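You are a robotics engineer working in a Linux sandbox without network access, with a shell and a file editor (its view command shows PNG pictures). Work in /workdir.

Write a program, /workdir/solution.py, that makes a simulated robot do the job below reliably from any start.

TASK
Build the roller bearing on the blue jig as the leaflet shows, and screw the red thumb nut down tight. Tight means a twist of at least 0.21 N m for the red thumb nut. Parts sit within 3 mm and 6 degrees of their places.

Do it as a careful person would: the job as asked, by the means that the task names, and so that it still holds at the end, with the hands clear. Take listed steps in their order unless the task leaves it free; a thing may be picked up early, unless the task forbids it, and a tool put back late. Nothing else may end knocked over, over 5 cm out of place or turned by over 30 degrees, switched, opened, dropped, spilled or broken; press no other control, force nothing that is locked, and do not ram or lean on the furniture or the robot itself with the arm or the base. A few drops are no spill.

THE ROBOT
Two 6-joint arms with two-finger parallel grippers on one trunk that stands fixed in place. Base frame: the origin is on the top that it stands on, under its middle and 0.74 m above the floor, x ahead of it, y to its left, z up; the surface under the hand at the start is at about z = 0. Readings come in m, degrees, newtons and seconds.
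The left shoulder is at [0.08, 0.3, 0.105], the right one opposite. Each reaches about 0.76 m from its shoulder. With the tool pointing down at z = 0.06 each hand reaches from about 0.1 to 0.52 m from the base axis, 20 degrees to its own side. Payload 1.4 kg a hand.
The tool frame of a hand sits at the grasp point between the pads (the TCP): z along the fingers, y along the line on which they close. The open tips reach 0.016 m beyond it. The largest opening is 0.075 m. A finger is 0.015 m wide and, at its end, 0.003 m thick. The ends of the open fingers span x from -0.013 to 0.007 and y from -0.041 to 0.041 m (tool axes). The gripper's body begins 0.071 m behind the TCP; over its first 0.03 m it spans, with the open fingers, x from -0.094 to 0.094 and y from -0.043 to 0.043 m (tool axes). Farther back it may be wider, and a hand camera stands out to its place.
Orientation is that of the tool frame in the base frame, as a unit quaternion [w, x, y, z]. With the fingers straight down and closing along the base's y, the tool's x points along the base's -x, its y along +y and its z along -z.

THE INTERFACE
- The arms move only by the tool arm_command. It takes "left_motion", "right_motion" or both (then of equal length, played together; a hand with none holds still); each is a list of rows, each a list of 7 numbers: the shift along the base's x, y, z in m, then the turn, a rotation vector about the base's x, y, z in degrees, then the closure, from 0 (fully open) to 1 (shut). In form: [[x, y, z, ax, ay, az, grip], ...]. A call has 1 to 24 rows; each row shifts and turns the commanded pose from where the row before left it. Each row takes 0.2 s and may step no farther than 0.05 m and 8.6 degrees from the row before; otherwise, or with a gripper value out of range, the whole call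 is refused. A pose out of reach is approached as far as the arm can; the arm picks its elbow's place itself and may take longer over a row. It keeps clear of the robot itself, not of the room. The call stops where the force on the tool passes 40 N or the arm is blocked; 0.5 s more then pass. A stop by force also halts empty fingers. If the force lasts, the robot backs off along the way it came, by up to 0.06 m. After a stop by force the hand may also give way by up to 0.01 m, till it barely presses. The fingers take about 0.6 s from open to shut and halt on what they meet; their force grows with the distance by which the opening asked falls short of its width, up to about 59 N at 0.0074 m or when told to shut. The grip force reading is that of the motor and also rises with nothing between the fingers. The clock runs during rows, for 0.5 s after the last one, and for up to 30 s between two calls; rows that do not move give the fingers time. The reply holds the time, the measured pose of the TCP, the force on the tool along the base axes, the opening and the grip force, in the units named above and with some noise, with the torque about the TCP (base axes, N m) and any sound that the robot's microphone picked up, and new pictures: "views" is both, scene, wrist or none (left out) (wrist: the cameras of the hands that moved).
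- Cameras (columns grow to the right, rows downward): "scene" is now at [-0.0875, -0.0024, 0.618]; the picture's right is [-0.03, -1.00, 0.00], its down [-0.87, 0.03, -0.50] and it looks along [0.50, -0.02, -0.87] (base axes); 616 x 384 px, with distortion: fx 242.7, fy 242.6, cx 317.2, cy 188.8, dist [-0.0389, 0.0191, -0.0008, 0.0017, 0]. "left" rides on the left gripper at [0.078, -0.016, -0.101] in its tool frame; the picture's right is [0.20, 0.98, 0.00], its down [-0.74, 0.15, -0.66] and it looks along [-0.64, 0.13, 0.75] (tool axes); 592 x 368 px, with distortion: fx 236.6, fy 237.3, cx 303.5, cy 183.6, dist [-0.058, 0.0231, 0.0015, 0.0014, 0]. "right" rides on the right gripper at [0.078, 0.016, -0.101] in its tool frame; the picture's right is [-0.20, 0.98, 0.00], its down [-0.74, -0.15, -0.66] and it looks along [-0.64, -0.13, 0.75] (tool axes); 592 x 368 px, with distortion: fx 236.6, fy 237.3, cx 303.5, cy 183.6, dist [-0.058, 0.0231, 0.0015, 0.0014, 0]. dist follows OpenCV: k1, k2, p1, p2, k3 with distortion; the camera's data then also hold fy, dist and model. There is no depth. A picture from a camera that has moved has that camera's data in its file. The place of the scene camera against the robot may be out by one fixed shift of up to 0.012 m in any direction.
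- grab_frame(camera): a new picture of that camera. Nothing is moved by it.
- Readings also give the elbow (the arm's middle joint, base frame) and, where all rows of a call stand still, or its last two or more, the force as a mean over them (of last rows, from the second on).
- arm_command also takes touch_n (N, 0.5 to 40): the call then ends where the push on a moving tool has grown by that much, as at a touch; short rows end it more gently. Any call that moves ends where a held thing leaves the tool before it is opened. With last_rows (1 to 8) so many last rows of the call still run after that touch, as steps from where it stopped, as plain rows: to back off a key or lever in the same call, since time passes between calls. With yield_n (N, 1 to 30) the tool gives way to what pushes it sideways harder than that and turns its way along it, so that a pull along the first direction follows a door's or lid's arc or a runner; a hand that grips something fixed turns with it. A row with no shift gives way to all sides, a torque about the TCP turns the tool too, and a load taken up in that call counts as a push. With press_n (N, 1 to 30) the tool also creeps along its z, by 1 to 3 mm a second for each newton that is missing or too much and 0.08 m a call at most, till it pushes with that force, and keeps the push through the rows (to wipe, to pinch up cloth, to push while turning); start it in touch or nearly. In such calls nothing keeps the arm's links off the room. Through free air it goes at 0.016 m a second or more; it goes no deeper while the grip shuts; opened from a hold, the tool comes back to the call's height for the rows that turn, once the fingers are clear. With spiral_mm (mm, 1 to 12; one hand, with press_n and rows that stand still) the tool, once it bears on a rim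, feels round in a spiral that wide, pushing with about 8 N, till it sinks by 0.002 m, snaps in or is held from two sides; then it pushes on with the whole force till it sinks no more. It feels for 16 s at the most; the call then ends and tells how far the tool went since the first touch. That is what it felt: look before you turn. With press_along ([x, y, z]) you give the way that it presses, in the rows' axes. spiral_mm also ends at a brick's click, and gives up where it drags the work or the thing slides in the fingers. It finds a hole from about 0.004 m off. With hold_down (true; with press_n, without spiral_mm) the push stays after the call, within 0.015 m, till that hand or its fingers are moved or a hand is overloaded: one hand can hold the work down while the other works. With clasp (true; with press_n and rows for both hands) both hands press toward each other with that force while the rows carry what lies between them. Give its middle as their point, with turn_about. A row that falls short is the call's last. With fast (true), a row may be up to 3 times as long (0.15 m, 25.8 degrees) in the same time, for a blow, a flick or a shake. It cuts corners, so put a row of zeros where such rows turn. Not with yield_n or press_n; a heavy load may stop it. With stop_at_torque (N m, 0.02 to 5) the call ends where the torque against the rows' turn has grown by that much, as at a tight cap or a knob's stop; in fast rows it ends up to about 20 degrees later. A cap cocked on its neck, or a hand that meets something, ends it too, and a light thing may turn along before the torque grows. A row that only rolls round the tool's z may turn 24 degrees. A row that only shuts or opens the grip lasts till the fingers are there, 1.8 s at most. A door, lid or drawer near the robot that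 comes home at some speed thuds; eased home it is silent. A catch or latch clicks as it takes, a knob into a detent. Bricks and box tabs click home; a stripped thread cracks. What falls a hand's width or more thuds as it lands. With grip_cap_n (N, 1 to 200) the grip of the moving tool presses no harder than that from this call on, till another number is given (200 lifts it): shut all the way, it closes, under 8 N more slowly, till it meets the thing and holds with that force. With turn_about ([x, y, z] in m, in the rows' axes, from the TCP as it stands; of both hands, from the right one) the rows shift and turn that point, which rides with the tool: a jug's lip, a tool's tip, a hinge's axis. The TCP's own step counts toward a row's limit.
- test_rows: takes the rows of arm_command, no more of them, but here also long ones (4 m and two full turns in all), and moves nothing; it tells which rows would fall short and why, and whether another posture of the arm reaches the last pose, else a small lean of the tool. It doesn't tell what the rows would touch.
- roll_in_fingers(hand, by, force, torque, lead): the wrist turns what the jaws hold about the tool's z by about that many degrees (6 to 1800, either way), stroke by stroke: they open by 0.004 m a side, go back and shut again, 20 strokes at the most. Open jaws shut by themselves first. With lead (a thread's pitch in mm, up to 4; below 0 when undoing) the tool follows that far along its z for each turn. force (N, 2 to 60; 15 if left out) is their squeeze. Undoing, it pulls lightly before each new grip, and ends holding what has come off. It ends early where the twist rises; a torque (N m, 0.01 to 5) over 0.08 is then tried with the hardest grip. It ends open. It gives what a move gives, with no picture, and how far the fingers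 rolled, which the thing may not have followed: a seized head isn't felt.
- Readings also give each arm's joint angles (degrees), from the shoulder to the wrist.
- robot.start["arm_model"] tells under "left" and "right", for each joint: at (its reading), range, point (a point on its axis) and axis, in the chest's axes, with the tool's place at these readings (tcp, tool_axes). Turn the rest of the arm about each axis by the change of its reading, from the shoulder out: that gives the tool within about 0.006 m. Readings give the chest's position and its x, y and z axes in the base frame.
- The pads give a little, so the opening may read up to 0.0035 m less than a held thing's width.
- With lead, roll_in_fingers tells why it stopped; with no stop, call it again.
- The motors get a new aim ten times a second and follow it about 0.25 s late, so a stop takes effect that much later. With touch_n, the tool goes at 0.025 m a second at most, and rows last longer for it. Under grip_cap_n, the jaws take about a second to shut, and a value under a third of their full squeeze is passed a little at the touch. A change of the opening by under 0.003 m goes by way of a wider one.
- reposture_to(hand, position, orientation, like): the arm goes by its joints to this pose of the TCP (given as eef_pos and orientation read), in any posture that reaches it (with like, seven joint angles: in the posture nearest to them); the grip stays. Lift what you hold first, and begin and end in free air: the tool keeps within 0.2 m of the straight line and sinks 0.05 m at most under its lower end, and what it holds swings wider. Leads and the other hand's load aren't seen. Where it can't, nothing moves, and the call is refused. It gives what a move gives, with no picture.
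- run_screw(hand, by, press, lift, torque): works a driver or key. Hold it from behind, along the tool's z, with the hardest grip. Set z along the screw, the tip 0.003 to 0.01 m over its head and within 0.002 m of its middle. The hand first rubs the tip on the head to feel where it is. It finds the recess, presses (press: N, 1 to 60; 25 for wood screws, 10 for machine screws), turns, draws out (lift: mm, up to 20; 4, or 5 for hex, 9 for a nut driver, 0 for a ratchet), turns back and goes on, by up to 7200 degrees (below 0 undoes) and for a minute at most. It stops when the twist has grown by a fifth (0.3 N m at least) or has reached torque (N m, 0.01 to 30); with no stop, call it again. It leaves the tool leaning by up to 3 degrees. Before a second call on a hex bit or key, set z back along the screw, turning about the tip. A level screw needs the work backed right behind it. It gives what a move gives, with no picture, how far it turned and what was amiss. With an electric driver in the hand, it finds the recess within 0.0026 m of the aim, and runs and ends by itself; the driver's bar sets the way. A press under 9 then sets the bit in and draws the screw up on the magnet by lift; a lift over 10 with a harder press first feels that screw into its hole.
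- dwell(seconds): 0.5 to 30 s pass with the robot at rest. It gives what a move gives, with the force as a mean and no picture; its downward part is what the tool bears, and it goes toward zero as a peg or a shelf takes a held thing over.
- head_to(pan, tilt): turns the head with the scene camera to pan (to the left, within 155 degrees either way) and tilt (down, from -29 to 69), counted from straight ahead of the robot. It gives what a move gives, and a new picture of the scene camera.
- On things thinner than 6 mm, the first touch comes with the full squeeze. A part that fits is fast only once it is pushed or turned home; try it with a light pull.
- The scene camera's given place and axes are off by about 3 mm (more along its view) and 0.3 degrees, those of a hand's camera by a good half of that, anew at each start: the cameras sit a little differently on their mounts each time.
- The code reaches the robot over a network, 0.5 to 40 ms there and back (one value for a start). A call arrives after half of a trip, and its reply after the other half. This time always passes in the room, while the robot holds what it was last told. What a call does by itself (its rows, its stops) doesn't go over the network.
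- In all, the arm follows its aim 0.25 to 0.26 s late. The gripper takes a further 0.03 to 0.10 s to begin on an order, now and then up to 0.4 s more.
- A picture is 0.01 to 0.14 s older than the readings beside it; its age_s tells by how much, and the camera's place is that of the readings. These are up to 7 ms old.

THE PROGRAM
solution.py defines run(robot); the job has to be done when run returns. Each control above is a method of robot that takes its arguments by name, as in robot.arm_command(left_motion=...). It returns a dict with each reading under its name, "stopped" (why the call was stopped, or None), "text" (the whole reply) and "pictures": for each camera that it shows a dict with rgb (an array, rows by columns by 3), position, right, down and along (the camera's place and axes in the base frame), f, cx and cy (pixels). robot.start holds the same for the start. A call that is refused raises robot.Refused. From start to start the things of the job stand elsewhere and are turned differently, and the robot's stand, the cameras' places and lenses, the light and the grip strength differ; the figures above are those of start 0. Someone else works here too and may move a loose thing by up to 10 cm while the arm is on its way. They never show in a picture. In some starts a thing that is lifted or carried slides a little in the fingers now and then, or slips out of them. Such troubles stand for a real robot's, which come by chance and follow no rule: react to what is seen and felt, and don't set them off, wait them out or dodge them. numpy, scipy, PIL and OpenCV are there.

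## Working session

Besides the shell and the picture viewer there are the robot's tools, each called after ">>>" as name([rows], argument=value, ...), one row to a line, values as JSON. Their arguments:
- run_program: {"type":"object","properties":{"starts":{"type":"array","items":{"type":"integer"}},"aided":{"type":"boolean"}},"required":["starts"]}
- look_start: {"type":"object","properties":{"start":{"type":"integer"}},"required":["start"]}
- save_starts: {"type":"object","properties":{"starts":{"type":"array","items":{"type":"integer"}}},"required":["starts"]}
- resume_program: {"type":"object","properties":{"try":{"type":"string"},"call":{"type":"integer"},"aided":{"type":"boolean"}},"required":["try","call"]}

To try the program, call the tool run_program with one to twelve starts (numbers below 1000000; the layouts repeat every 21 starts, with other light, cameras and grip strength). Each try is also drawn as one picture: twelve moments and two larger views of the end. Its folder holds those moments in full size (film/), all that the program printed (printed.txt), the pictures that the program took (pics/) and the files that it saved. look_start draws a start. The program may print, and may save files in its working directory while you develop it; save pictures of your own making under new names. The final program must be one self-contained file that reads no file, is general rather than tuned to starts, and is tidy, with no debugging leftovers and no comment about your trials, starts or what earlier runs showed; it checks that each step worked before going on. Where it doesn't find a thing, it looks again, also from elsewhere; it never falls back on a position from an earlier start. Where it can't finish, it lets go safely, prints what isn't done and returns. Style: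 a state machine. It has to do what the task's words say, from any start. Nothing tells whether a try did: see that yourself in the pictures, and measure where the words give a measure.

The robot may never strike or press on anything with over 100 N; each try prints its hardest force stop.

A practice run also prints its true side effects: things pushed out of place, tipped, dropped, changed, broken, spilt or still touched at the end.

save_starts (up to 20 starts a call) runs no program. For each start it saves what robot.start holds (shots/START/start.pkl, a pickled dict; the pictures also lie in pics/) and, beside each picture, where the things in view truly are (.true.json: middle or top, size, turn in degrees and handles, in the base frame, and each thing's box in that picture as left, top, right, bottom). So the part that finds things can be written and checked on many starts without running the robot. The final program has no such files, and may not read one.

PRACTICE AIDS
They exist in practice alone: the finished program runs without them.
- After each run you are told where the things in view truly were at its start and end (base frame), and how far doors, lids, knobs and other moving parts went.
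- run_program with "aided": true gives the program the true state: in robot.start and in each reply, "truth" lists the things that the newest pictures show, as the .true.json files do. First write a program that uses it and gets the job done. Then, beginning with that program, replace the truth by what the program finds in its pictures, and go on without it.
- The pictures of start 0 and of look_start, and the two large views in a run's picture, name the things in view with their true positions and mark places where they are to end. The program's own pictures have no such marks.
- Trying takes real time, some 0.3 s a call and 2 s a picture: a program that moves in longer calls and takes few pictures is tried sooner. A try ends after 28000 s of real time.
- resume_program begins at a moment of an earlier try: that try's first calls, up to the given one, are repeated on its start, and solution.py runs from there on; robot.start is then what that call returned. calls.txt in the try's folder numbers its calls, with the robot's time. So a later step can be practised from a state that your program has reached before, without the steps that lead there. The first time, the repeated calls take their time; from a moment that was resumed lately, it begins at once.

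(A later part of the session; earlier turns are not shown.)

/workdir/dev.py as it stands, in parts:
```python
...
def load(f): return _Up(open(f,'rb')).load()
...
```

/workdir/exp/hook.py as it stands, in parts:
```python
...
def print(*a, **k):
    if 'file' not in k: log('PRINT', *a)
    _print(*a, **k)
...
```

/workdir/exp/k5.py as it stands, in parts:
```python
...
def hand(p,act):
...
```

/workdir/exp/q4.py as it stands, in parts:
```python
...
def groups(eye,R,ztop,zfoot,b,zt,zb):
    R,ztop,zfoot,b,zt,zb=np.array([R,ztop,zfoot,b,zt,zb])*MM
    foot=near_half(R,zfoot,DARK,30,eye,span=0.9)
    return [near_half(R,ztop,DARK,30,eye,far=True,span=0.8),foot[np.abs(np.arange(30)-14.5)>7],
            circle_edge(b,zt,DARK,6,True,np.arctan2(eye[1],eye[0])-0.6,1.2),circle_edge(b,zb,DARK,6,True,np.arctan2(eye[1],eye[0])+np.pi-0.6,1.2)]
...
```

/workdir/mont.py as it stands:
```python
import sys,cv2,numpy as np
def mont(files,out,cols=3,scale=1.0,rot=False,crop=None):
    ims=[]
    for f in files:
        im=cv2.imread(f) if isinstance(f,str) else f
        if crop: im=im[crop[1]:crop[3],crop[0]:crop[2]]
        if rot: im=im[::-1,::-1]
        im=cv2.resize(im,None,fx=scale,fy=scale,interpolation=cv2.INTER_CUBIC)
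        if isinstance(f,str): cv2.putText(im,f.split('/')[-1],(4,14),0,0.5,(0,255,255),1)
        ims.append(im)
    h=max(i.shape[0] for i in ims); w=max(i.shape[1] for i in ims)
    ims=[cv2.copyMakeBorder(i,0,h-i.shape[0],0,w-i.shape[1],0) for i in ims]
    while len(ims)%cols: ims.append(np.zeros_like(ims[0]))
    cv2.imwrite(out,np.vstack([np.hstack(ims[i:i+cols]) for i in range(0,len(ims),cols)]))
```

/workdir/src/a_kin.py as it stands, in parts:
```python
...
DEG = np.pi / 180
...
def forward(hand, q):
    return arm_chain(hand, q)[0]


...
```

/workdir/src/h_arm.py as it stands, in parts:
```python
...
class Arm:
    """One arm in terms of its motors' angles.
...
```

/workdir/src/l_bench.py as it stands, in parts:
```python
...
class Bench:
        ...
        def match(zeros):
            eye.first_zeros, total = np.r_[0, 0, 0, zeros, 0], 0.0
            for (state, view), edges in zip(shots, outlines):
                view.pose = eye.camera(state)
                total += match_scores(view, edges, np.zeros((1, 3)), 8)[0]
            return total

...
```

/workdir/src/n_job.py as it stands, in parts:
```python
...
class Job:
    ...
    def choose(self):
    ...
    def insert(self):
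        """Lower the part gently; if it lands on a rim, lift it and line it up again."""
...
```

```bash
cd /workdir && awk -F'[][]' '$2+0>=237 && $2+0<=356' runs/039_start8/trace.txt | grep -v "fit sight\|trim miss\|arm_command right 3 " | cut -c1-200 | head -190
```

```text
[237  649.9]     arm_command left 1 p [525.8  65.6  31.4] w 13.4 F [1.8, -1.2, 1.7] T 0.02 2.9s
[237  649.9]       look bias [ 0.2  -0.7   0.33] [-0.02 -0.13  0.02]
[237  649.9]       fit measure_held held_roller_shape sup 0.71 n 22 d [ 0.56 -0.1   0.28] [ 0.02 -0.   -0.  ]
[237  649.9]       held True [ 7.14  0.18 29.72] [-21.48   0.   -53.12] vs plan [-1.43  0.19 -2.46]
[237  649.9] == set_down 11
[238  654.0]     arm_command left 16 p [223.   66.   80.5] w 13.4 F [1.1, -0.1, 0.0] T -0.01 6.9s
[238  654.0]       miss [ 0.15  0.31  0.32 -0.2  -0.21 -0.09] mm [-0.44  0.8  -2.9 ]
[238  654.0]       look bias [0.3  0.2  0.04] [ 0.02 -0.05  0.05]
[239  657.7]     arm_command left 9 p [225.5  62.9  30.9] w 13.4 F [-0.4, -0.5, 3.4] T 0.01 4.6s
[239  657.7]       miss [ 0.11 -0.37 -0.26  0.36  0.01  0.05] mm [ 0.8  -0.08  2.73]
[240  660.1]     arm_command left 8 p [226.9  62.6  85.6] w 25.5 F [-0.2, 0.2, -1.2] T 0.05 2.4s
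[240  660.1]       miss [-0.08  0.43  0.4  -0.85  0.03 -0.04] mm [ 0.56 -1.36 -3.41]
[240  660.1] == choose 11
[240  660.1]    built [('inn', array([ 0.31, -0.46]), 0.0), ('cag', array([-0.35,  0.72]), -2.4)] jig [469.67 -70.58   0.  ] 0.1
[240  660.1]    move ('right', 'roller', array([163.21,  75.16,   0.  ]), 'pitch 0', 'cost 0.58', 'q', array([ 75.19,  37.71, -27.51,  78.16,   0.3 ,  -1.3 ]), 'direct', True) cpu 1.1
[240  660.1] == approach 11
[241  666.1]     arm_command left 20 p [  8.1 574.9 148.4] w 74.3 F [0.4, -2.2, -1.4] T -0.06 5.5s
[241  666.1]       miss [ 0.27  0.05  0.31 -0.22  0.29  0.17] mm [-2.22 -0.63 -1.56]
[242  673.1]     arm_command right 24 p [ 469.3 -161.9  272.1] w 31.9 F [-1.8, 0.0, -1.9] T -0.03 6.0s
[243  676.5]     arm_command right 14 p [155.4  79.2  94.3] w 31.9 F [-0.5, -1.2, 0.1] T 0.0 4.4s
[243  676.5]       miss [ 0.35 -3.23  3.56 -1.95  0.66 -1.05] mm [-4.67 -4.03  6.35]
[243  676.5]       look bias [-1.41  0.21 -0.45] [-0.06  0.1   0.19]
[243  676.5] == grasp 11
[244  680.6]     arm_command right 10 p [161.8  78.2  42. ] w 31.9 F [0.0, 1.0, 0.6] T 0.0 3.6s
[244  680.6]       miss [-0.06 -3.46  4.17 -2.67 -0.37 -0.24] mm [ 0.31 -5.32  5.23]
[244  680.6]       swung [ 0.67 -1.35  0.48] part-goal [ 0.03 -5.16  5.12] q [ 75.23  34.3  -11.82  63.38  -0.27  -1.6 ]
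[253  690.7]     arm_command right 1 p [159.4  76.9  37.3] w 13.7 F [0.2, 1.5, -0.2] T -0.03 2.4s
[253  690.7]       look bias [-0.29 -0.21 -0.98] [-0.15 -0.06  0.04]
[253  690.7]       fit measure_held held_roller_shape sup 0.86 n 19 d [-0.53  0.15 -0.19] [ 0.04 -0.04  0.  ]
[253  690.7]       held True [-5.76  0.77 32.2 ] [ -2.93  -0.35 -57.22] vs plan [-7.39  0.57  0.25]
[253  690.7] == carry 11
[254  696.3]     arm_command right 24 p [ 442.5 -101.5   87.3] w 13.7 F [4.2, 1.6, 1.7] T 0.03 7.1s
[255  697.4]       miss [-0.02 -2.62  2.4  -1.42 -1.7  -0.25] mm [ 0.21 -5.7   7.97]
[255  697.4] == line_up 11
[255  697.4]       look bias [ 0.14 -0.6   0.21] [-0.05 -0.01 -0.01]
[255  697.4]       fit measure_held held_roller_shape sup 1.00 n 20 d [ 0.29 -0.52 -0.25] [-0.11 -0.26 -0.01]
[255  697.4]       held True [-6.14  0.33 32.5 ] [ -2.65  -0.31 -57.23] vs plan [-7.62  0.16  0.53]
[255  697.4]       fit watch_built filled_cage sup 0.69 n 78 d [ 0.26 -0.27  0.04] [-0.   -0.01 -0.11]
[256  699.9]     arm_command right 8 p [442.5 -99.2  87. ] w 13.7 F [0.2, 0.3, -1.5] T 0.02 4.6s
[256  699.9]       miss [-0.02 -2.34  1.84 -0.99 -1.33 -0.15] mm [-0.02 -4.61  8.49]
[256  699.9]       look bias [ 0.41 -0.57  0.19] [-0.07 -0.08  0.04]
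[256  699.9]       fit measure_held held_roller_shape sup 1.00 n 20 d [ 0.38 -0.35 -0.28] [-0.11 -0.27 -0.01]
[256  699.9]       held True [-6.56  0.08 32.82] [ -2.36  -0.26 -57.25] vs plan [-7.88 -0.07  0.85]
[256  699.9]       fit watch_built filled_cage sup 0.75 n 83 d [ 0.15 -0.14  0.01] [-0.   -0.01 -0.05]
[257  702.0]     arm_command right 7 p [441.7 -98.8  86.5] w 13.7 F [1.1, 1.1, 0.8] T 0.0 4.0s
[257  702.0]       miss [ 0.07 -2.14  1.69 -0.78 -1.53 -0.08] mm [-0.36 -4.61  7.7 ]
[257  702.0]       look bias [ 0.03 -0.7   0.22] [-0.06  0.02 -0.01]
[257  702.0]       fit measure_held held_roller_shape sup 1.00 n 20 d [-0.23  0.24  0.06] [0.03 0.1  0.  ]
[257  702.0]       held True [-6.28  0.26 32.74] [ -2.47  -0.27 -57.24] vs plan [-7.66  0.1   0.77]
[257  702.0]       fit watch_built filled_cage sup 0.77 n 84 d [-0.1   0.11  0.04] [-0.   -0.01  0.12]
[257  702.0]       swung [ 2.07 -0.75  1.21] part-goal [ 0.21 -4.33 14.86] tilt [-2.43  0.5 ] q [ 25.49  40.91 -33.    76.89  -3.32  37.89]
[266  711.9]     arm_command right 1 p [440.6 -99.2  85.9] w 13.7 F [0.7, 0.6, -0.5] T -0.02 2.2s
[266  711.9] == insert 11
[266  711.9]       swung [ 2.28 -1.02  1.19] part-goal [-0.77 -4.7  16.41] tilt [-2.72  0.35] q [ 25.51  40.1  -31.52  75.88  -3.29  37.69]
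[267  714.9]     arm_command right 12 p [437.2 -99.2  67.2] w 13.7 F [1.9, 0.9, -0.5] T 0.01 4.7s
[267  714.9]       miss [-0.03 -1.69  1.36  0.15 -0.89 -0.4 ] mm [-3.47 -5.15  6.16]
[268  717.0]     arm_command right 7 p [ 442.6 -100.    89.6] w 13.7 F [1.2, 1.1, 0.8] T 0.01 4.2s
[268  717.0]       miss [-0.02 -2.52  1.59 -0.59 -1.48 -0.19] mm [-0.44 -5.26 10.91]
[268  717.0] == line_up 11
[268  717.0]       look bias [-0.97  1.13  0.16] [0.01 0.07 0.32]
[268  717.0]       fit measure_held held_roller_shape sup 1.00 n 20 d [ 0.3  -0.34 -0.17] [-0.07 -0.19 -0.01]
[268  717.0]       held True [-6.64 -0.   32.94] [ -2.28  -0.24 -57.25] vs plan [-7.91 -0.14  0.97]
[268  717.0]       fit watch_built filled_cage sup 0.79 n 85 d [ 0.14 -0.04  0.02] [-0.01 -0.    0.12]
[269  719.4]     arm_command right 8 p [ 443.7 -101.4   86.4] w 13.7 F [2.0, 0.1, 0.6] T -0.02 4.3s
[269  719.4]       miss [-0.02 -1.72  1.07 -0.22 -1.44 -0.17] mm [-0.39 -5.07  7.47]
[269  719.4]       look bias [-1.09  1.24 -0.08] [-0.03  0.09  0.33]
[269  719.4]       fit measure_held held_roller_shape sup 0.95 n 19 d [-0.24  0.26  0.08] [0.04 0.12 0.  ]
[269  719.4]       held True [-6.35  0.19 32.83] [ -2.4   -0.25 -57.24] vs plan [-7.7   0.05  0.86]
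[269  719.4]       fit watch_built filled_cage sup 0.75 n 82 d [-0.05  0.03  0.01] [-0.01 -0.02 -0.23]
[269  719.4]       swung [ 2.   -0.7   1.34] part-goal [ 0.5  -4.66 14.37] tilt [-2.12  0.62] q [ 25.07  41.52 -34.    77.59  -3.3   37.76]
[278  729.3]     arm_command right 1 p [ 442.7 -100.2   83.7] w 13.7 F [1.9, 1.5, 0.1] T -0.01 2.4s
[278  729.3]       look bias [-0.51  0.44 -0.35] [-0.01  0.11  0.08]
[278  729.3]       fit measure_held held_roller_shape sup 1.00 n 22 d [-0.01  0.05 -0.01] [-0.01 -0.02  0.  ]
[278  729.3]       held True [-6.33  0.24 32.84] [ -2.38  -0.24 -57.25] vs plan [-7.66  0.1   0.87]
[278  729.3]       fit watch_built filled_cage sup 0.72 n 79 d [-0.16  0.03  0.03] [-0.   -0.02  0.1 ]
[278  729.3]       swung [ 1.58 -0.63  1.15] part-goal [ 0.25 -4.1  11.3 ] tilt [-2.15  0.52] q [ 25.23  41.25 -32.92  76.69  -3.19  37.61]
[287  739.3]     arm_command right 1 p [ 442.1 -100.    81.7] w 13.7 F [3.3, 1.0, 0.7] T -0.03 2.2s
[287  739.3] == insert 11
[287  739.3]       swung [ 1.59 -0.71  1.08] part-goal [-0.15 -4.01 11.39] tilt [-2.37  0.44] q [ 25.31  40.76 -31.64  75.69  -3.21  37.53]
[288  742.0]     arm_command right 10 p [437.9 -99.7  66.3] w 13.7 F [1.9, 0.9, 0.4] T 0.0 3.8s
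[288  742.0]       miss [ 0.08 -1.27  1.05  0.37 -0.86 -0.34] mm [-3.81 -4.24  4.55]
[288  742.0] == release 11
[289  744.3]     arm_command right 8 p [ 435.7 -103.7  110. ] w 19.5 F [-1.6, -1.7, -1.9] T -0.01 4.2s
[289  744.3]       miss [-0.04 -1.43  2.51 -1.21 -0.8  -0.01] mm [-2.06 -3.9  -0.63]
[289  744.3] == inspect 11
[289  744.3]       look bias [ 0.18 -0.03 -0.15] [ 0.08  0.04 -0.09]
[289  744.3]       fit watch_built filled_cage sup 0.85 n 110 d [ 0.19  0.1  -0.03] [-0.01 -0.01  0.11]
[289  744.3]       fit seated roller_shape sup 0.12 n 3 d [ 1.34 -1.08  0.04] [ 0.  0. -0.]
[289  744.3] == press 11
[290  748.3]     arm_command right 6 p [ 449.6 -104.4  111.4] w 0.1 F [-2.8, -1.3, -1.3] T 0.0 5.1s
[290  748.3]       miss [ 0.33 -1.51  0.87 -0.06 -2.28 -0.63] mm [-1.18 -5.34  6.09]
[290  748.3]       look bias [-0.39  0.14  0.1 ] [0.03 0.07 0.08]
[291  752.1]     arm_command right 16 p [ 449.4 -102.1   55.2] w 0.1 F [2.0, 0.9, 3.3] T -0.03 4.5s
[291  752.1]       miss [ 0.16 -1.48 -0.32  1.17 -1.99 -0.09] mm [-0.27 -5.18 11.41]
[292  754.0]     arm_command right 7 p [ 448.9 -106.4  109.6] w 0.1 F [1.1, 0.6, 0.0] T 0.02 2.4s
[292  754.0]       miss [ 0.01 -0.51  0.76 -0.22 -1.09 -0.62] mm [-0.39 -3.93  0.06]
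[292  754.0] == choose 11
[292  754.0]    built [('inn', array([ 0.31, -0.46]), 0.0), ('cag', array([0.07, 0.53]), -2.4)] jig [469.66 -70.59   0.  ] 0.1
[292  754.0]    move ('right', 'roller', array([225.2 ,  60.37,   0.  ]), 'pitch 0', 'cost 0.54', 'q', array([ 65.37,  39.72, -30.61,  79.37,   0.28,   3.89]), 'direct', True) cpu 0.9
[292  754.0] == approach 11
[293  758.5]     arm_command right 14 p [221.3  64.9  92.2] w 32.0 F [-0.1, 1.5, 0.5] T -0.01 5.4s
[293  758.5]       miss [ 0.33 -2.46  2.77 -1.52 -0.59 -0.41] mm [-1.8  -3.25  4.95]
[293  758.5]       look bias [-1.11  0.2   0.2 ] [-0.06 -0.06  0.25]
[293  758.5] == grasp 11
[294  762.3]     arm_command right 10 p [224.4  63.4  40.8] w 32.0 F [-0.2, 0.3, 0.1] T -0.01 3.3s
[294  762.3]       miss [-0.09 -2.45  2.6  -1.39 -0.39 -0.33] mm [ 0.3  -4.26  5.57]
[294  762.3]       swung [ 0.73 -1.1   0.71] part-goal [ 0.27 -4.32  5.47] q [ 65.31  37.06 -15.9   65.62  -0.11   3.59]
[303  772.2]     arm_command right 1 p [221.3  61.8  33.8] w 13.6 F [1.8, 2.8, 0.0] T -0.04 2.6s
[303  772.2]       look bias [-0.54  0.06 -0.31] [-0.04  0.02  0.06]
[303  772.2]       fit measure_held held_roller_shape sup 0.58 n 11 d [-0.37  0.78 -0.08] [ 0.04 -0.01  0.  ]
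[303  772.2]       held True [-6.47  0.58 30.27] [ -1.37   0.21 -57.28] vs plan [-7.24  0.7  -1.72]
[303  772.2] == carry 11
[304  777.4]     arm_command right 21 p [ 453.8 -110.1   82.2] w 13.9 F [2.7, 1.1, 0.4] T 0.02 9.1s
[304  777.4]       miss [-1.3  -1.11  0.57  0.36  1.74 -1.76] mm [ 0.39 -6.08  4.73]
[304  777.4] == line_up 11
[304  777.4]       look bias [ 0.57 -1.37  0.33] [-0.06 -0.06 -0.14]
[304  777.4]       fit measure_held held_roller_shape sup 0.71 n 17 d [-0.3  -3.01 -1.01] [-0.22 -0.02  0.01]
[304  777.4]       held True [-3.41  0.94 31.1 ] [ -1.6    0.23 -57.27] vs plan [-4.3   1.07 -0.88]
[304  777.4]       fit watch_built filled_cage sup 0.81 n 64 d [-0.82  0.64  0.01] [ 0.01 -0.01 -0.15]
[304  777.4]       swung [ 1.39 -0.98  2.9 ] part-goal [  1.98 -10.2   11.24] tilt [-0.2  -1.88] q [ 29.72  40.5  -31.12  77.51   3.02 -62.89]
[313  787.5]     arm_command right 1 p [ 452.6 -104.2   78.8] w 13.9 F [1.2, 0.7, -0.5] T 0.0 3.1s
[313  787.5]       look bias [-0.07  0.11 -0.07] [0.   0.01 0.06]
[313  787.5]       fit measure_held held_roller_shape sup 0.88 n 22 d [ 0.16  0.26 -0.55] [ 0.44 -0.07 -0.02]
[313  787.5]       held True [-3.6   0.76 31.67] [ -1.17   0.32 -57.28] vs plan [-4.25  0.94 -0.32]
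[313  787.5]       fit watch_built filled_cage sup 0.79 n 76 d [ 0.11 -0.06  0.05] [ 0.01 -0.02 -0.11]
[314  789.7]     arm_command right 7 p [ 451.3 -102.9   86.3] w 13.9 F [1.6, 1.2, 0.0] T 0.02 4.4s
[314  789.7]       miss [-0.68 -1.94  1.42 -0.36  1.54 -1.51] mm [-1.46 -2.4   7.23]
[314  789.7]       look bias [ 0.33 -1.3   0.52] [-0.03 -0.01 -0.11]
[314  789.7]       fit measure_held held_roller_shape sup 1.00 n 25 d [ 0.04  0.25 -0.45] [ 0.37 -0.02  0.  ]
[314  789.7]       held True [-3.82  0.72 32.14] [ -0.8    0.35 -57.29] vs plan [-4.26  0.92  0.14]
[314  789.7]       fit watch_built filled_cage sup 0.71 n 67 d [-0.11  0.13  0.03] [ 0.01 -0.01  0.18]
[314  789.7]       swung [ 1.93 -0.71  0.66] part-goal [-0.29 -2.59 14.41] tilt [-0.81 -2.68] q [ 30.8   40.37 -31.82  77.8    2.69 -62.11]
[323  799.6]     arm_command right 1 p [ 451.1 -104.    82.3] w 13.9 F [3.1, 1.9, -0.4] T -0.02 2.6s
[323  799.6] == insert 11
[323  799.6]       swung [ 1.71 -0.86  0.6 ] part-goal [-1.13 -2.88 12.78] tilt [ 0.24 -4.25] q [ 30.01  40.11 -30.69  77.1    4.62 -63.5 ]
[324  802.3]     arm_command right 10 p [ 446.7 -105.1   73.3] w 13.9 F [1.1, 0.9, 3.4] T 0.04 4.3s
[324  802.3]       miss [-0.6  -2.14  0.6   1.37  1.52 -1.11] mm [-5.33 -3.6  12.38]
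[325  804.5]     arm_command right 8 p [ 450.7 -101.9   88.9] w 13.9 F [1.0, 1.7, -0.1] T -0.01 5.3s
[325  804.5]       miss [-0.77 -2.1   1.03  0.05  1.72 -1.46] mm [-1.63 -2.63 10.01]
[325  804.5] == line_up 11
[325  804.5]       look bias [ 0.44 -0.93  0.49] [ 0.01 -0.04 -0.05]
[325  804.5]       fit measure_held held_roller_shape sup 0.96 n 24 d [ 0.08  0.27 -0.39] [ 0.35 -0.    0.  ]
[325  804.5]       held True [-4.06  0.64 32.55] [ -0.45   0.36 -57.29] vs plan [-4.31  0.84  0.55]
[325  804.5]       fit watch_built filled_cage sup 0.74 n 73 d [-0.04 -0.09  0.03] [ 0.01 -0.01 -0.1 ]
[326  807.0]     arm_command right 8 p [ 450.7 -103.1   89.2] w 13.9 F [1.3, 0.4, 0.0] T 0.03 4.8s
[326  807.0]       miss [-0.81 -2.18  1.18 -0.08  1.56 -1.39] mm [-1.27 -3.36  9.96]
[326  807.0]       look bias [ 0.48 -1.09  0.4 ] [-0.02 -0.05 -0.13]
[326  807.0]       fit measure_held held_roller_shape sup 0.96 n 23 d [ 0.07  0.09 -0.19] [0.16 0.01 0.  ]
[326  807.0]       held True [-4.13  0.57 32.74] [ -0.29   0.36 -57.29] vs plan [-4.3   0.76  0.74]
[326  807.0]       fit watch_built filled_cage sup 0.76 n 74 d [0.15 0.05 0.02] [ 0.02 -0.01 -0.09]
[326  807.0]       swung [ 2.25 -0.77  0.58] part-goal [-0.48 -2.4  16.74] tilt [-0.89 -2.59] q [ 31.01  40.64 -32.89  78.86   2.12 -61.79]
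[335  817.0]     arm_command right 1 p [ 450.7 -104.2   84.6] w 13.9 F [3.0, 1.5, -0.5] T -0.03 2.7s
[335  817.0]       look bias [-0.39  0.26  0.07] [-0.    0.05  0.12]
[335  817.0]       fit measure_held held_roller_shape sup 1.00 n 24 d [-0.    0.19 -0.2 ] [ 0.21  0.02 -0.  ]
[335  817.0]       held True [-4.3   0.56 32.95] [ -0.08   0.34 -57.29] vs plan [-4.35  0.75  0.95]
[335  817.0]       fit watch_built filled_cage sup 0.74 n 68 d [0.11 0.02 0.03] [ 0.02 -0.02  0.13]
[336  819.4]     arm_command right 8 p [ 451.7 -105.2   90.4] w 13.9 F [1.2, 0.0, 1.1] T 0.01 4.7s
[336  819.4]       miss [-0.96 -2.37  1.42 -0.15  1.69 -1.58] mm [-1.34 -4.3  10.24]
[336  819.4] == insert 11
[336  819.4]       swung [ 2.59 -0.93  0.73] part-goal [-0.62 -3.03 19.3 ] tilt [-0.83 -2.59] q [ 30.8   40.7  -33.21  79.19   1.89 -61.88]
[337  822.4]     arm_command right 12 p [ 446.  -106.9   73.7] w 13.9 F [1.7, -0.4, 2.9] T 0.06 5.0s
[337  822.4]       miss [-0.64 -1.78  0.23  1.91  1.61 -1.18] mm [-6.07 -4.3  11.3 ]
[338  824.7]     arm_command right 8 p [ 451.6 -107.8   91.5] w 13.9 F [0.9, 1.2, 1.8] T 0.01 5.9s
[338  824.7]       miss [-0.95 -2.44  1.26 -0.2   1.69 -1.52] mm [-0.76 -3.82 11.31]
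[338  824.7] == line_up 11
[338  824.7]       look bias [ 0.41 -1.3   1.06] [-0.04 -0.11 -0.14]
[338  824.7]       fit measure_held held_roller_shape sup 1.00 n 24 d [ 0.06  0.06 -0.14] [0.12 0.02 0.  ]
[338  824.7]       held True [-4.36  0.5  33.09] [  0.04   0.32 -57.29] vs plan [-4.34  0.68  1.09]
[338  824.7]       fit watch_built filled_cage sup 0.77 n 74 d [-0.27  0.12  0.02] [ 0.01 -0.01 -0.08]
[339  827.0]     arm_command right 8 p [ 449.7 -105.8   89.5] w 13.9 F [0.3, -0.5, 0.4] T 0.0 4.4s
[339  827.0]       miss [-0.85 -2.29  1.28 -0.08  1.61 -1.46] mm [-1.52 -3.65 10.22]
[339  827.0]       look bias [ 0.58 -1.09  0.63] [-0.01 -0.1  -0.2 ]
[339  827.0]       fit measure_held held_roller_shape sup 1.00 n 24 d [ 0.04  0.02 -0.06] [0.05 0.02 0.  ]
[339  827.0]       held True [-4.38  0.45 33.15] [  0.08   0.29 -57.29] vs plan [-4.33  0.62  1.15]
[339  827.0]       fit watch_built filled_cage sup 0.72 n 67 d [ 0.19 -0.13  0.03] [ 0.01 -0.01 -0.23]
[339  827.0]       swung [ 2.28 -0.78  0.51] part-goal [-0.63 -2.18 16.83] tilt [-0.84 -2.59] q [ 30.92  40.2  -32.13  78.79   1.8  -62.02]
[348  837.0]     arm_command right 1 p [ 450.9 -106.1   85.9] w 13.9 F [3.4, 2.5, 0.9] T 0.01 2.5s
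[348  837.0]       look bias [-0.27  0.52 -0.11] [0.04 0.04 0.13]
[348  837.0]       fit measure_held held_roller_shape sup 1.00 n 24 d [ 0.02  0.01 -0.03] [0.03 0.03 0.  ]
[348  837.0]       held True [-4.39  0.43 33.18] [  0.12   0.26 -57.3 ] vs plan [-4.32  0.58  1.18]
[348  837.0]       fit watch_built filled_cage sup 0.74 n 72 d [-0.04 -0.09  0.03] [ 0.02 -0.02  0.18]
[349  839.3]     arm_command right 7 p [ 450.4 -107.6   89.7] w 13.9 F [2.4, 0.2, 0.3] T 0.03 4.5s
[349  839.3]       miss [-0.91 -2.18  1.27 -0.12  1.87 -1.52] mm [-1.55 -3.33  9.28]
[349  839.3] == insert 11
[349  839.3]       swung [ 2.49 -0.86  0.45] part-goal [-0.87 -2.06 18.36] tilt [-0.69 -2.7 ] q [ 30.66  40.14 -32.09  78.78   1.81 -61.99]
[350  842.1]     arm_command right 11 p [ 448.5 -110.1   63.8] w 13.9 F [2.7, 1.5, 0.4] T -0.03 4.9s
[350  842.1]       miss [-0.92 -0.72  0.77  0.5   1.78 -1.46] mm [-2.59 -4.16  1.06]
[350  842.1] == release 11
[351  844.5]     arm_command right 8 p [ 446.9 -115.1  112.2] w 19.8 F [-1.4, -1.1, -1.2] T -0.03 4.3s
[351  844.5]       miss [-0.94 -1.33  1.68 -0.33  1.78 -1.67] mm [-2.09 -3.91  1.6 ]
```

View /workdir/runs/039_start8/film.png

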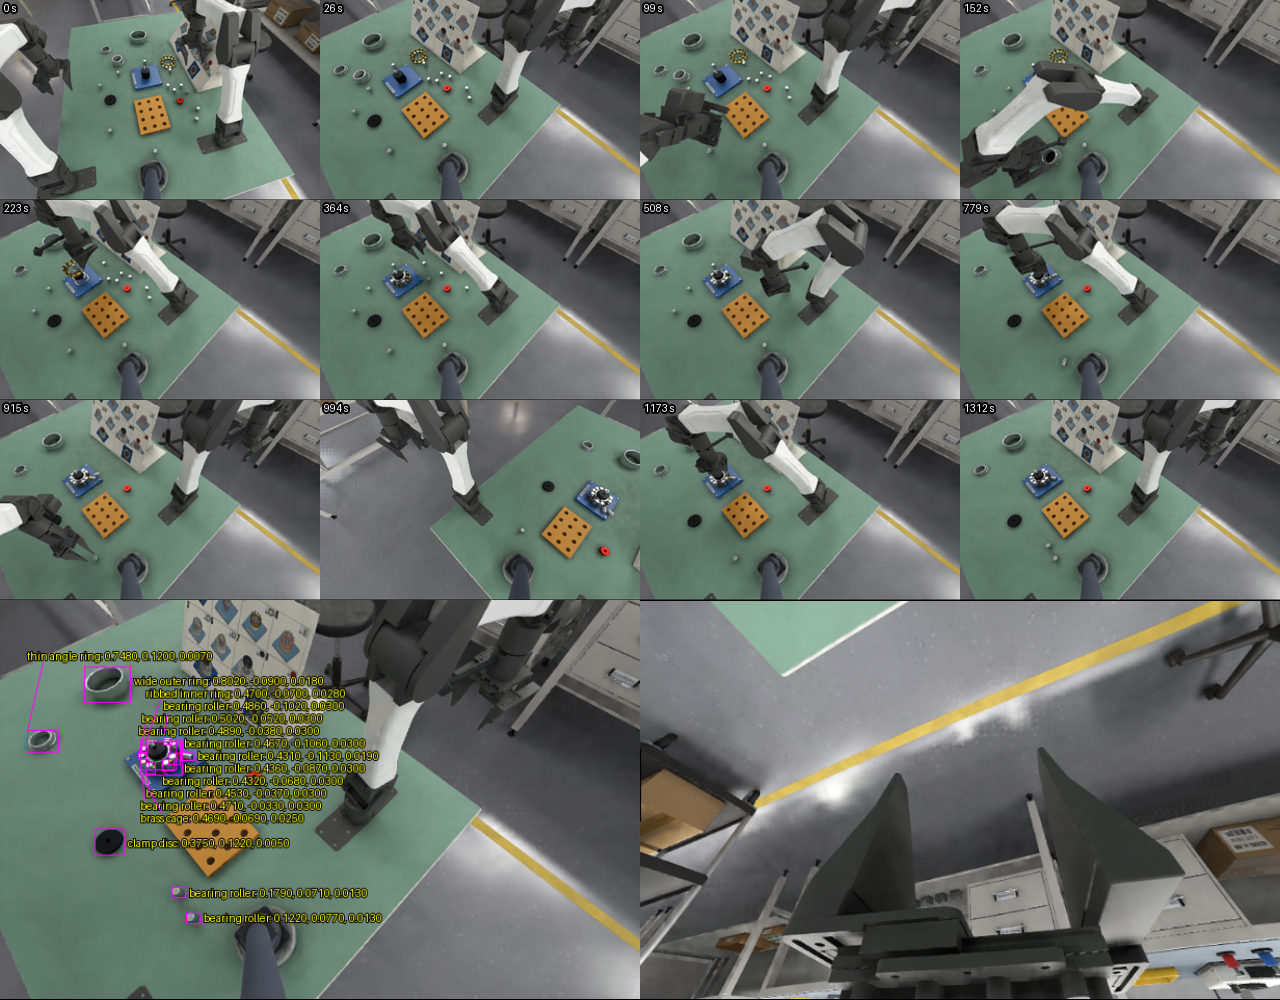

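```bash
cd /workdir && sed -n 238,246p runs/039_start8/calls.txt | cut -c1-600; awk -F'[][]' '$2+0>=186 && $2+0<=209' runs/039_start8/trace.txt | grep "arm_command\|miss \[" | grep -v "right 3 \|trim" | cut -c1-200; cat > exp/q12.py <<'E'
import re,sys,numpy as np
# runs of large free-air misses
for run in sys.argv[1:]:
    rows=[];hand=None;state=''
    for l in open(f'runs/{run}/trace.txt'):
        m=re.match(r'\[\s*(\d+)\s+([\d.]+)\] (.*)',l)
        if not m: continue
        n,t,s=m.groups(); w=s.split()
        if w[0]=='==': state=w[1]
        if w[0] in('arm_command','reposture_to'): hand=w[1]
        if w[0]=='miss':
            a=np.array(re.findall(r'\[(.*?)\]',s)[0].split(),float); b=np.array(re.findall(r'\[(.*?)\]',s)[1].split(),float)
            if state in('approach','carry','line_up','search','survey'): rows.append((int(n),hand[0],state,np.abs(a).max(),np.linalg.norm(b)))
    big=[r for r in rows if r[3]>1.5]
    print(run,len(rows),'median %.2f'%np.median([r[3] for r in rows]),'>1.5:',' '.join('%d%s:%.1f'%(r[0],r[1],r[3]) for r in big[:30]))
E
python3 exp/q12.py $(cd runs; ls -d 039_* 037_*)
```

```text
238 654.0 s arm_command
239 657.7 s arm_command
240 660.1 s arm_command
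241 666.1 s arm_command
242 673.1 s arm_command
243 676.5 s arm_command
244 680.6 s arm_command
245 681.9 s arm_command
246 683.0 s arm_command
[193  546.5]     arm_command right 1 p [570.5 -82.4  36. ] w 13.5 F [3.5, 1.6, 0.7] T -0.01 2.6s
[194  550.6]     arm_command right 17 p [485.8 -35.3  83. ] w 13.5 F [1.3, 0.8, -0.8] T -0.02 7.1s
[194  550.6]       miss [ 0.04  0.01 -0.17  0.17  0.01 -0.07] mm [-0.13  0.29  0.6 ]
[197  553.8]     arm_command right 1 p [487.8 -35.9  83.2] w 13.5 F [0.3, 0.1, -1.1] T 0.01 2.6s
[198  556.5]     arm_command right 10 p [485.9 -35.4  65.2] w 13.5 F [1.9, -0.4, 0.1] T 0.01 3.9s
[198  556.5]       miss [ 0.02  0.2  -0.42  0.49  0.06 -0.03] mm [-0.29  0.19  0.02]
[199  558.9]     arm_command right 8 p [486.7 -35.9 116.8] w 19.3 F [0.9, 1.4, 1.0] T 0.03 4.0s
[199  558.9]       miss [-0.03 -0.25 -0.05 -0.08 -0.02  0.02] mm [0.54 0.01 2.56]
[200  564.1]     arm_command right 17 p [487.9 -32.2 106. ] w 0.1 F [1.4, 0.6, 0.2] T -0.04 6.5s
[200  564.1]       miss [-0.08  0.48 -0.67  0.68  0.3   0.5 ] mm [-0.93 -0.75 -1.41]
[201  567.8]     arm_command right 15 p [490.8 -29.   61.5] w 0.1 F [-0.9, -0.8, 2.5] T 0.01 4.7s
[201  567.8]       miss [-0.08 -1.43 -0.64  0.41  0.14  0.01] mm [ 1.72  0.91 14.95]
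[202  569.7]     arm_command right 7 p [490.4 -29.4 116.1] w 0.1 F [-1.1, -0.7, -0.2] T 0.03 3.2s
[202  569.7]       miss [-0.05 -0.19 -0.44  0.29  0.13 -0.07] mm [ 0.07 -0.02  3.5 ]
[203  580.4]     arm_command right 24 p [ 225.5 -641.9  278.6] w 74.6 F [0.2, 0.0, 1.2] T 0.03 9.1s
[204  582.9]     arm_command right 10 p [   7.  -575.   149.8] w 74.6 F [-0.6, 0.5, 0.2] T 0.01 2.8s
[204  582.9]       miss [ 0.14 -0.14  0.1  -0.21 -1.21 -0.7 ] mm [-3.36  0.18  0.24]
[205  588.4]     arm_command left 24 p [ 85.8 -26.   85.6] w 32.1 F [-1.9, 2.0, 0.2] T -0.08 5.1s
[206  589.6]     arm_command left 3 p [ 85.3 -26.1  85.9] w 32.1 F [-0.7, 1.3, -0.9] T -0.03 2.4s
[206  589.6]       miss [-0.31  0.11  0.2  -0.22  0.    0.12] mm [-1.75  0.07 -1.45]
[208  592.9]     arm_command left 9 p [ 89.6 -27.4  33.8] w 32.1 F [-0.7, 0.5, 0.4] T 0.02 2.3s
[208  592.9]       miss [ 0.07 -0.09  0.27 -0.19  0.02 -0.12] mm [ 0.24  0.5  -0.54]
[209  593.9]     arm_command left 1 p [ 89.7 -27.4  33.8] w 13.4 F [-0.5, 1.2, -0.9] T -0.01 2.5s
037_start106 67 median 0.55 >1.5: 316r:2.6 327l:4.0
037_start109 66 median 0.49 >1.5: 40l:2.3 182l:1.6
037_start112 70 median 0.54 >1.5: 151l:2.6 153r:1.6 154r:1.8 159r:1.8 173r:2.2 377l:1.6
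037_start114 65 median 0.55 >1.5: 243r:1.5
037_start117 65 median 0.50 >1.5: 30l:5.4 260l:1.9 270r:1.8
037_start120 68 median 0.46 >1.5: 
037_start121 61 median 0.57 >1.5: 135l:2.6 299r:2.4
037_start122 66 median 0.52 >1.5: 9l:2.1 124l:1.8 155r:1.6 193r:2.6
037_start123 99 median 0.57 >1.5: 190r:1.9 229r:1.8 327l:2.2 337r:1.5
037_start124 65 median 0.53 >1.5: 15l:1.5 31l:3.3
037_start125 60 median 0.42 >1.5: 
037_start129 75 median 0.67 >1.5: 101l:1.8 148l:1.9 220l:1.6 310l:1.6
039_start113 79 median 0.62 >1.5: 312r:1.8 358r:1.6 421r:2.3 427r:2.3 481r:2.6 492r:1.9 530r:1.6 553r:1.7 569r:1.7
039_start117 74 median 0.66 >1.5: 32l:5.5 109l:4.0 127r:1.7 131r:1.7 154r:1.7 176r:1.6 210r:2.5 326r:2.7 327r:1.8 374r:1.6 395l:2.5 421r:1.6
039_start129 73 median 0.65 >1.5: 65l:2.7 192r:2.1 196r:1.7 197r:2.5 209r:1.8 306r:2.0 399r:1.9 419r:2.1 484r:1.8
039_start130 66 median 0.58 >1.5: 51l:3.1 151l:1.6 209l:1.6 316l:1.8
039_start131 63 median 0.54 >1.5: 110l:3.2 263r:1.6
039_start132 66 median 0.46 >1.5: 28l:2.9
039_start133 68 median 0.51 >1.5: 129l:1.7 312l:2.3 326l:1.7
039_start135 65 median 0.50 >1.5: 35l:4.0
039_start136 91 median 0.55 >1.5: 
039_start137 67 median 0.56 >1.5: 158l:3.2 310l:1.8
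039_start139 91 median 0.50 >1.5: 31l:3.8 207l:1.7 231l:2.1
039_start8 88 median 0.70 >1.5: 243r:3.6 255r:2.6 256r:2.3 257r:2.1 269r:1.7 293r:2.8 304r:1.8 314r:1.9 326r:2.2 336r:2.4 339r:2.3 349r:2.2 386r:3.6 389r:2.9 393r:5.1 394r:5.2 397r:4.7 399r:2.2 404r:2.3 407r:1.6 410r:3.4 411r:2.8 413r:2.0 414r:2.2 417r:4.0 418r:5.2 430r:1.7 444r:4.0 455r:2.3 465r:2.0
```

```bash
cd /workdir && ls runs/039_start8/job2*.pkl | tr '\n' ' ' && sed -n 60,202p src/a_kin.py
```

```text
runs/039_start8/job202.pkl runs/039_start8/job206.pkl runs/039_start8/job209.pkl runs/039_start8/job210.pkl runs/039_start8/job212.pkl runs/039_start8/job213.pkl runs/039_start8/job223.pkl runs/039_start8/job226.pkl runs/039_start8/job227.pkl runs/039_start8/job237.pkl runs/039_start8/job240.pkl runs/039_start8/job243.pkl runs/039_start8/job253.pkl runs/039_start8/job255.pkl runs/039_start8/job266.pkl runs/039_start8/job268.pkl runs/039_start8/job287.pkl runs/039_start8/job288.pkl runs/039_start8/job292.pkl runs/039_start8/job293.pkl 
def flat_distance(a, b):
    return float(np.hypot(a[0] - b[0], a[1] - b[1]))


class Pose:
    """A frame: its origin p and its axes, the columns of R."""

    def __init__(self, p=(0, 0, 0), R=None):
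        self.p = np.array(p, float)
        self.R = np.eye(3) if R is None else R

    def __matmul__(self, other):
        return Pose(self.p + self.R @ other.p, self.R @ other.R)

    def inv(self):
        return Pose(-self.R.T @ self.p, self.R.T)

    def to_world(self, points):
        return points @ self.R.T + self.p

    def to_local(self, points):
        return (points - self.p) @ self.R

    def shifted(self, step):
        return Pose(self.p + step, self.R)

    def nudged(self, twist):
        """Shifted by twist[:3] and turned about its origin by twist[3:]."""
        return Pose(self.p + twist[:3], rot_vec(twist[3:]) @ self.R)

    def twist_to(self, other):
        return np.r_[other.p - self.p, vec_of(other.R @ self.R.T)]

    @property
    def yaw(self):
        return float(np.arctan2(self.R[1, 0], self.R[0, 0]))

    @property
    def tilt(self):
        return float(np.arccos(np.clip(self.R[2, 2], -1, 1)))


FINGERS_DOWN = np.diag([-1.0, 1.0, -1.0])
FLANGE_TO_TOOL = np.array([[0, 0, 1.0], [0, 1, 0], [-1, 0, 0]])
WRIST_TO_TCP = np.array([0.044, 0.0, 0.1663])
SIDE = {"left": 1, "right": -1}
UPPER_ARM, FOREARM, WRIST_LINK = 0.264, np.array([0.245, 0.0, 0.06]), 0.074


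def tool_axes(yaw, pitch=0.0, roll=0.0):
    """Fingers down, the camera looking along yaw; pitch tips them that way."""
    return rot_z(yaw) @ rot_y(-pitch) @ rot_x(roll) @ FINGERS_DOWN


def arm_base(hand):
    return np.array([0.06, 0.3 * SIDE[hand], 0.105])


def arm_chain(hand, q):
    """The tool's pose and the places of shoulder, elbow and both wrist joints."""
    R = rot_z(q[0])
    shoulder = arm_base(hand) + R[:, 0] * 0.02
    R = R @ rot_y(q[1])
    elbow = shoulder + R[:, 2] * UPPER_ARM
    R = R @ rot_y(q[2])
    wrist = elbow + R @ FOREARM
    R = R @ rot_y(q[3])
    swivel = wrist + R[:, 0] * WRIST_LINK
    R = R @ rot_z(q[4]) @ rot_x(q[5]) @ FLANGE_TO_TOOL
    return Pose(swivel + R @ WRIST_TO_TCP, R), (shoulder, elbow, wrist, swivel)


def forward(hand, q):
    return arm_chain(hand, q)[0]


def inverse(hand, tool):
    """The elbow-up joint angles for a pose of the tool; None if it is too far."""
    w = tool.p - tool.R @ WRIST_TO_TCP - arm_base(hand)
    swing = np.arctan2(w[1], w[0])
    m = rot_z(-swing) @ tool.R @ FLANGE_TO_TOOL.T
    dip = np.arctan2(-m[2, 0], m[0, 0])
    r = np.hypot(w[0], w[1]) - 0.02 - WRIST_LINK * np.cos(dip)
    z = w[2] + WRIST_LINK * np.sin(dip)
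    d = np.hypot(r, z)
    c = (UPPER_ARM ** 2 + d * d - FOREARM @ FOREARM) / (2 * UPPER_ARM * d)
    if abs(c) > 1:
        return None
    lean = np.arctan2(r, z) - np.arccos(c)
    rise = np.arctan2(z - UPPER_ARM * np.cos(lean), r - UPPER_ARM * np.sin(lean))
    bend = np.arctan2(FOREARM[2], FOREARM[0]) - rise - lean
    return np.array([swing, lean, bend, dip - lean - bend,
                     np.arcsin(np.clip(m[1, 0], -1, 1)), np.arctan2(-m[1, 2], m[1, 1])])


def joint_twists(hand, q, point):
    """How each joint (a column) shifts a point that rides on the tool, and turns the tool."""
    tool, (shoulder, elbow, wrist, swivel) = arm_chain(hand, q)
    across = heading(q[0] + np.pi / 2)
    axes = np.array([UP, across, across, across, np.cross(unit(swivel - wrist), across), tool.R[:, 2]])
    places = np.array([arm_base(hand), shoulder, elbow, wrist, swivel, swivel])
    return np.vstack([np.cross(axes, point - places).T, axes.T])


NO_LOAD = (0.0, np.zeros(3))


def weight_torques(hand, q, load=NO_LOAD):
    """Roughly what the links and a load (mass, place in the hand) put on each joint, in N m."""
    tool, (shoulder, elbow, wrist, swivel) = arm_chain(hand, q)
    lumps = np.array([(shoulder + elbow) / 2, (elbow + wrist) / 2, (wrist + swivel) / 2,
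                      swivel + tool.R @ [0.01, 0, 0.06], tool.to_world(load[1])])
    carried = np.triu(np.ones((6, 5)), -1)
    carried[5, 3] = 1
    weights = carried * [1.4, 1.0, 0.45, 1.2, load[0]] * 9.81
    twists = joint_twists(hand, q, np.zeros(3))
    return -(weights * (twists[2][:, None] + np.cross(twists[3:].T[:, None], lumps)[..., 2])).sum(1)


def joints_of_reply(hand, reply):
    """The joint angles that agree best with all of an arm's rounded readings."""
    a, s, turn = reply[hand + "_joint angles"], SIDE[hand], reply[hand + "_orientation"]
    q = np.array([-s * a[0], a[1], a[3] - 90, a[4], s * (a[5] - 90), -s * a[6]]) * DEG
    told = Pose(reply[hand + "_eef_pos"], Rotation.from_quat([*turn[1:], turn[0]]).as_matrix())
    tool = forward(hand, q)
    slope = np.vstack([joint_twists(hand, q, tool.p), np.eye(6)])
    miss = np.r_[tool.twist_to(told), np.zeros(6)]
    weight = 1 / np.repeat([0.1 * MM, 0.05 * DEG, 0.035 * DEG, 0.035 * DEG], 3)
    return q + np.linalg.lstsq(slope * weight[:, None], miss * weight, rcond=None)[0]


def reading_of_joints(hand, q):
    s, d = SIDE[hand], q / DEG
    return [float(v) for v in (-s * d[0], d[1], 0, d[2] + 90, d[3], 90 + s * d[4], -s * d[5])]


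JOINT_LOW = np.array([-140, -60, -70, -88, -88, -118]) * DEG
JOINT_HIGH = np.array([140, 110, 85, 88, 88, 118]) * DEG


def joint_room(q):
    """How far the nearest joint is from its end; below zero past it."""
```

```bash
cd /workdir && cat > exp/q13.py <<'E'
import sys; sys.path.insert(0,'/workdir')
from dev import *
class Stop(Exception): pass
out=[]
def send(self,aims,*a,**k):
    out.append((self.name,self.aim,aims,self.rows(aims)))
    print(self.name,len(aims)); 
    if self.name=='right':
        for q in aims: print('  ',np.round(q/DEG,1),np.round(forward(self.name,q).p*1e3))
        raise Stop
    self.aim=self.q=aims[-1]
Arm.send=send
for n in (202,240):
    job,name,calls=load(f'runs/039_start8/job{n}.pkl')
    try: job.choose()()
    except Stop: pass
pickle.dump([o for o in out if o[0]=='right'],open('exp/rows8.pkl','wb'))
E
python3 exp/q13.py
```

```text
right 34
   [  32.5   45.2  -49.8   83.9   -0.3 -112. ] [510. -62. 138.]
   [  28.5   41.7  -47.3   81.    -0.3 -108.5] [526. -96. 157.]
   [  24.4   38.2  -44.7   78.2   -0.4 -105.1] [ 539. -130.  175.]
   [  20.4   34.8  -42.2   75.3   -0.4 -101.6] [ 548. -166.  194.]
   [ 16.3  31.3 -39.6  72.5  -0.4 -98.2] [ 553. -202.  212.]
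   [ 12.3  27.8 -37.1  69.6  -0.5 -94.7] [ 555. -238.  231.]
   [  8.2  24.3 -34.5  66.8  -0.5 -91.2] [ 554. -275.  249.]
   [  4.2  20.8 -32.   63.9  -0.5 -87.8] [ 548. -310.  266.]
   [  0.1  17.3 -29.5  61.1  -0.6 -84.3] [ 540. -344.  283.]
   [ -3.9  13.9 -26.9  58.3  -0.6 -80.9] [ 528. -377.  300.]
   [ -8.   10.4 -24.4  55.4  -0.7 -77.4] [ 514. -409.  316.]
   [-12.    6.9 -21.8  52.6  -0.7 -74. ] [ 496. -438.  332.]
   [-16.1   3.4 -19.3  49.7  -0.7 -70.5] [ 476. -465.  347.]
   [-20.1  -0.1 -16.7  46.9  -0.8 -67.1] [ 455. -490.  362.]
   [-24.2  -3.5 -14.2  44.   -0.8 -63.6] [ 431. -512.  377.]
   [-28.2  -7.  -11.6  41.2  -0.8 -60.2] [ 405. -531.  390.]
   [-32.3 -10.5  -9.1  38.3  -0.9 -56.7] [ 379. -548.  403.]
   [-36.3  -9.7  -8.2  40.4  -0.9 -53.3] [ 362. -568.  381.]
   [-40.3  -8.9  -7.2  42.4  -0.9 -50. ] [ 342. -586.  360.]
   [-44.3  -8.1  -6.3  44.4  -0.9 -46.6] [ 321. -602.  339.]
   [-48.3  -7.3  -5.4  46.5  -0.9 -43.2] [ 298. -616.  319.]
   [-52.3  -6.5  -4.4  48.5  -0.9 -39.8] [ 273. -627.  299.]
   [-56.3  -5.7  -3.5  50.5  -0.9 -36.4] [ 248. -635.  281.]
   [-60.4  -4.8  -2.6  52.6  -0.9 -33. ] [ 223. -640.  263.]
   [-64.4  -4.   -1.6  54.6  -0.9 -29.6] [ 197. -642.  246.]
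   [-68.4  -3.2  -0.7  56.6  -0.9 -26.3] [ 172. -642.  230.]
   [-72.4  -2.4   0.2  58.6  -0.9 -22.9] [ 147. -640.  216.]
   [-76.4  -1.6   1.2  60.7  -0.9 -19.5] [ 123. -635.  202.]
   [-80.4  -0.8   2.1  62.7  -0.9 -16.1] [ 100. -628.  189.]
   [-84.4   0.    3.   64.7  -0.9 -12.7] [  79. -619.  177.]
   [-88.5   0.8   4.   66.8  -0.9  -9.3] [  59. -608.  167.]
   [-92.5   1.6   4.9  68.8  -0.9  -5.9] [  40. -596.  157.]
   [-96.5   2.4   5.8  70.8  -0.9  -2.6] [  23. -582.  149.]
   [-100.5    3.2    6.8   72.9   -0.9    0.8] [   8. -568.  141.]
left 20
right 38
   [-100.3   -2.5    6.5   72.5   -1.     0.4] [   9. -566.  168.]
   [-100.2   -8.3    6.2   72.1   -1.2   -0.1] [  10. -560.  194.]
   [-100.   -14.1    5.9   71.8   -1.3   -0.5] [  11. -552.  220.]
   [-94.1 -13.7   4.8  69.6  -1.2  -0.6] [  37. -569.  228.]
   [-88.3 -13.3   3.6  67.3  -1.   -0.7] [  65. -582.  236.]
   [-82.4 -12.9   2.5  65.1  -0.9  -0.8] [  96. -592.  244.]
   [-76.5 -12.5   1.4  62.9  -0.7  -0.9] [ 129. -598.  253.]
   [-70.6 -12.2   0.2  60.6  -0.6  -1. ] [ 163. -600.  263.]
   [-64.7 -11.8  -0.9  58.4  -0.5  -1. ] [ 198. -598.  273.]
   [-58.9 -11.4  -2.   56.2  -0.3  -1.1] [ 234. -591.  284.]
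   [-53.  -11.   -3.2  53.9  -0.2  -1.2] [ 269. -579.  295.]
   [-47.1 -10.6  -4.3  51.7  -0.   -1.3] [ 303. -563.  307.]
   [-41.2 -10.3  -5.5  49.5   0.1  -1.4] [ 336. -543.  319.]
   [-35.4  -9.9  -6.6  47.3   0.3  -1.5] [ 367. -518.  331.]
   [-29.5  -9.5  -7.7  45.    0.4  -1.6] [ 395. -489.  344.]
   [-23.6  -9.1  -8.9  42.8   0.6  -1.7] [ 420. -457.  358.]
   [-17.7  -8.7 -10.   40.6   0.7  -1.7] [ 441. -421.  371.]
   [-11.8  -8.4 -11.1  38.3   0.9  -1.8] [ 457. -382.  385.]
   [ -6.7  -5.6 -12.1  40.7   0.9  -1.8] [ 471. -347.  365.]
   [ -1.5  -2.8 -13.2  43.1   0.9  -1.9] [ 480. -310.  345.]
   [  3.6   0.  -14.2  45.5   0.9  -1.9] [ 484. -272.  324.]
   [  8.8   2.8 -15.2  47.9   0.9  -1.9] [ 484. -233.  304.]
   [ 13.9   5.6 -16.2  50.3   1.   -1.9] [ 479. -195.  284.]
   [ 19.1   8.4 -17.2  52.7   1.   -1.9] [ 470. -157.  265.]
   [ 24.2  11.2 -18.2  55.1   1.   -1.9] [ 456. -120.  245.]
   [ 29.4  14.  -19.3  57.5   1.   -2. ] [438. -86. 226.]
   [ 34.5  16.8 -20.3  59.9   1.   -2. ] [417. -53. 208.]
   [ 39.7  19.6 -21.3  62.2   1.   -2. ] [391. -23. 190.]
   [ 44.8  22.4 -22.3  64.6   1.1  -2. ] [363.   3. 173.]
   [ 49.9  25.2 -23.3  67.    1.1  -2. ] [332.  26. 156.]
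   [ 55.1  28.  -24.3  69.4   1.1  -2.1] [299.  46. 140.]
   [ 60.2  30.8 -25.4  71.8   1.1  -2.1] [265.  61. 124.]
   [ 65.4  33.6 -26.4  74.2   1.1  -2.1] [229.  73. 109.]
   [ 70.5  36.4 -27.4  76.6   1.1  -2.1] [193.  80.  95.]
   [ 75.7  39.2 -28.4  79.    1.2  -2.1] [156.  84.  82.]
   [ 75.7  39.2 -28.4  79.    1.2  -2.1] [156.  84.  82.]
   [ 75.7  39.2 -28.4  79.    1.2  -2.1] [156.  84.  82.]
   [ 75.4  37.8 -27.6  78.3   0.6  -1.6] [159.  83.  88.]
```

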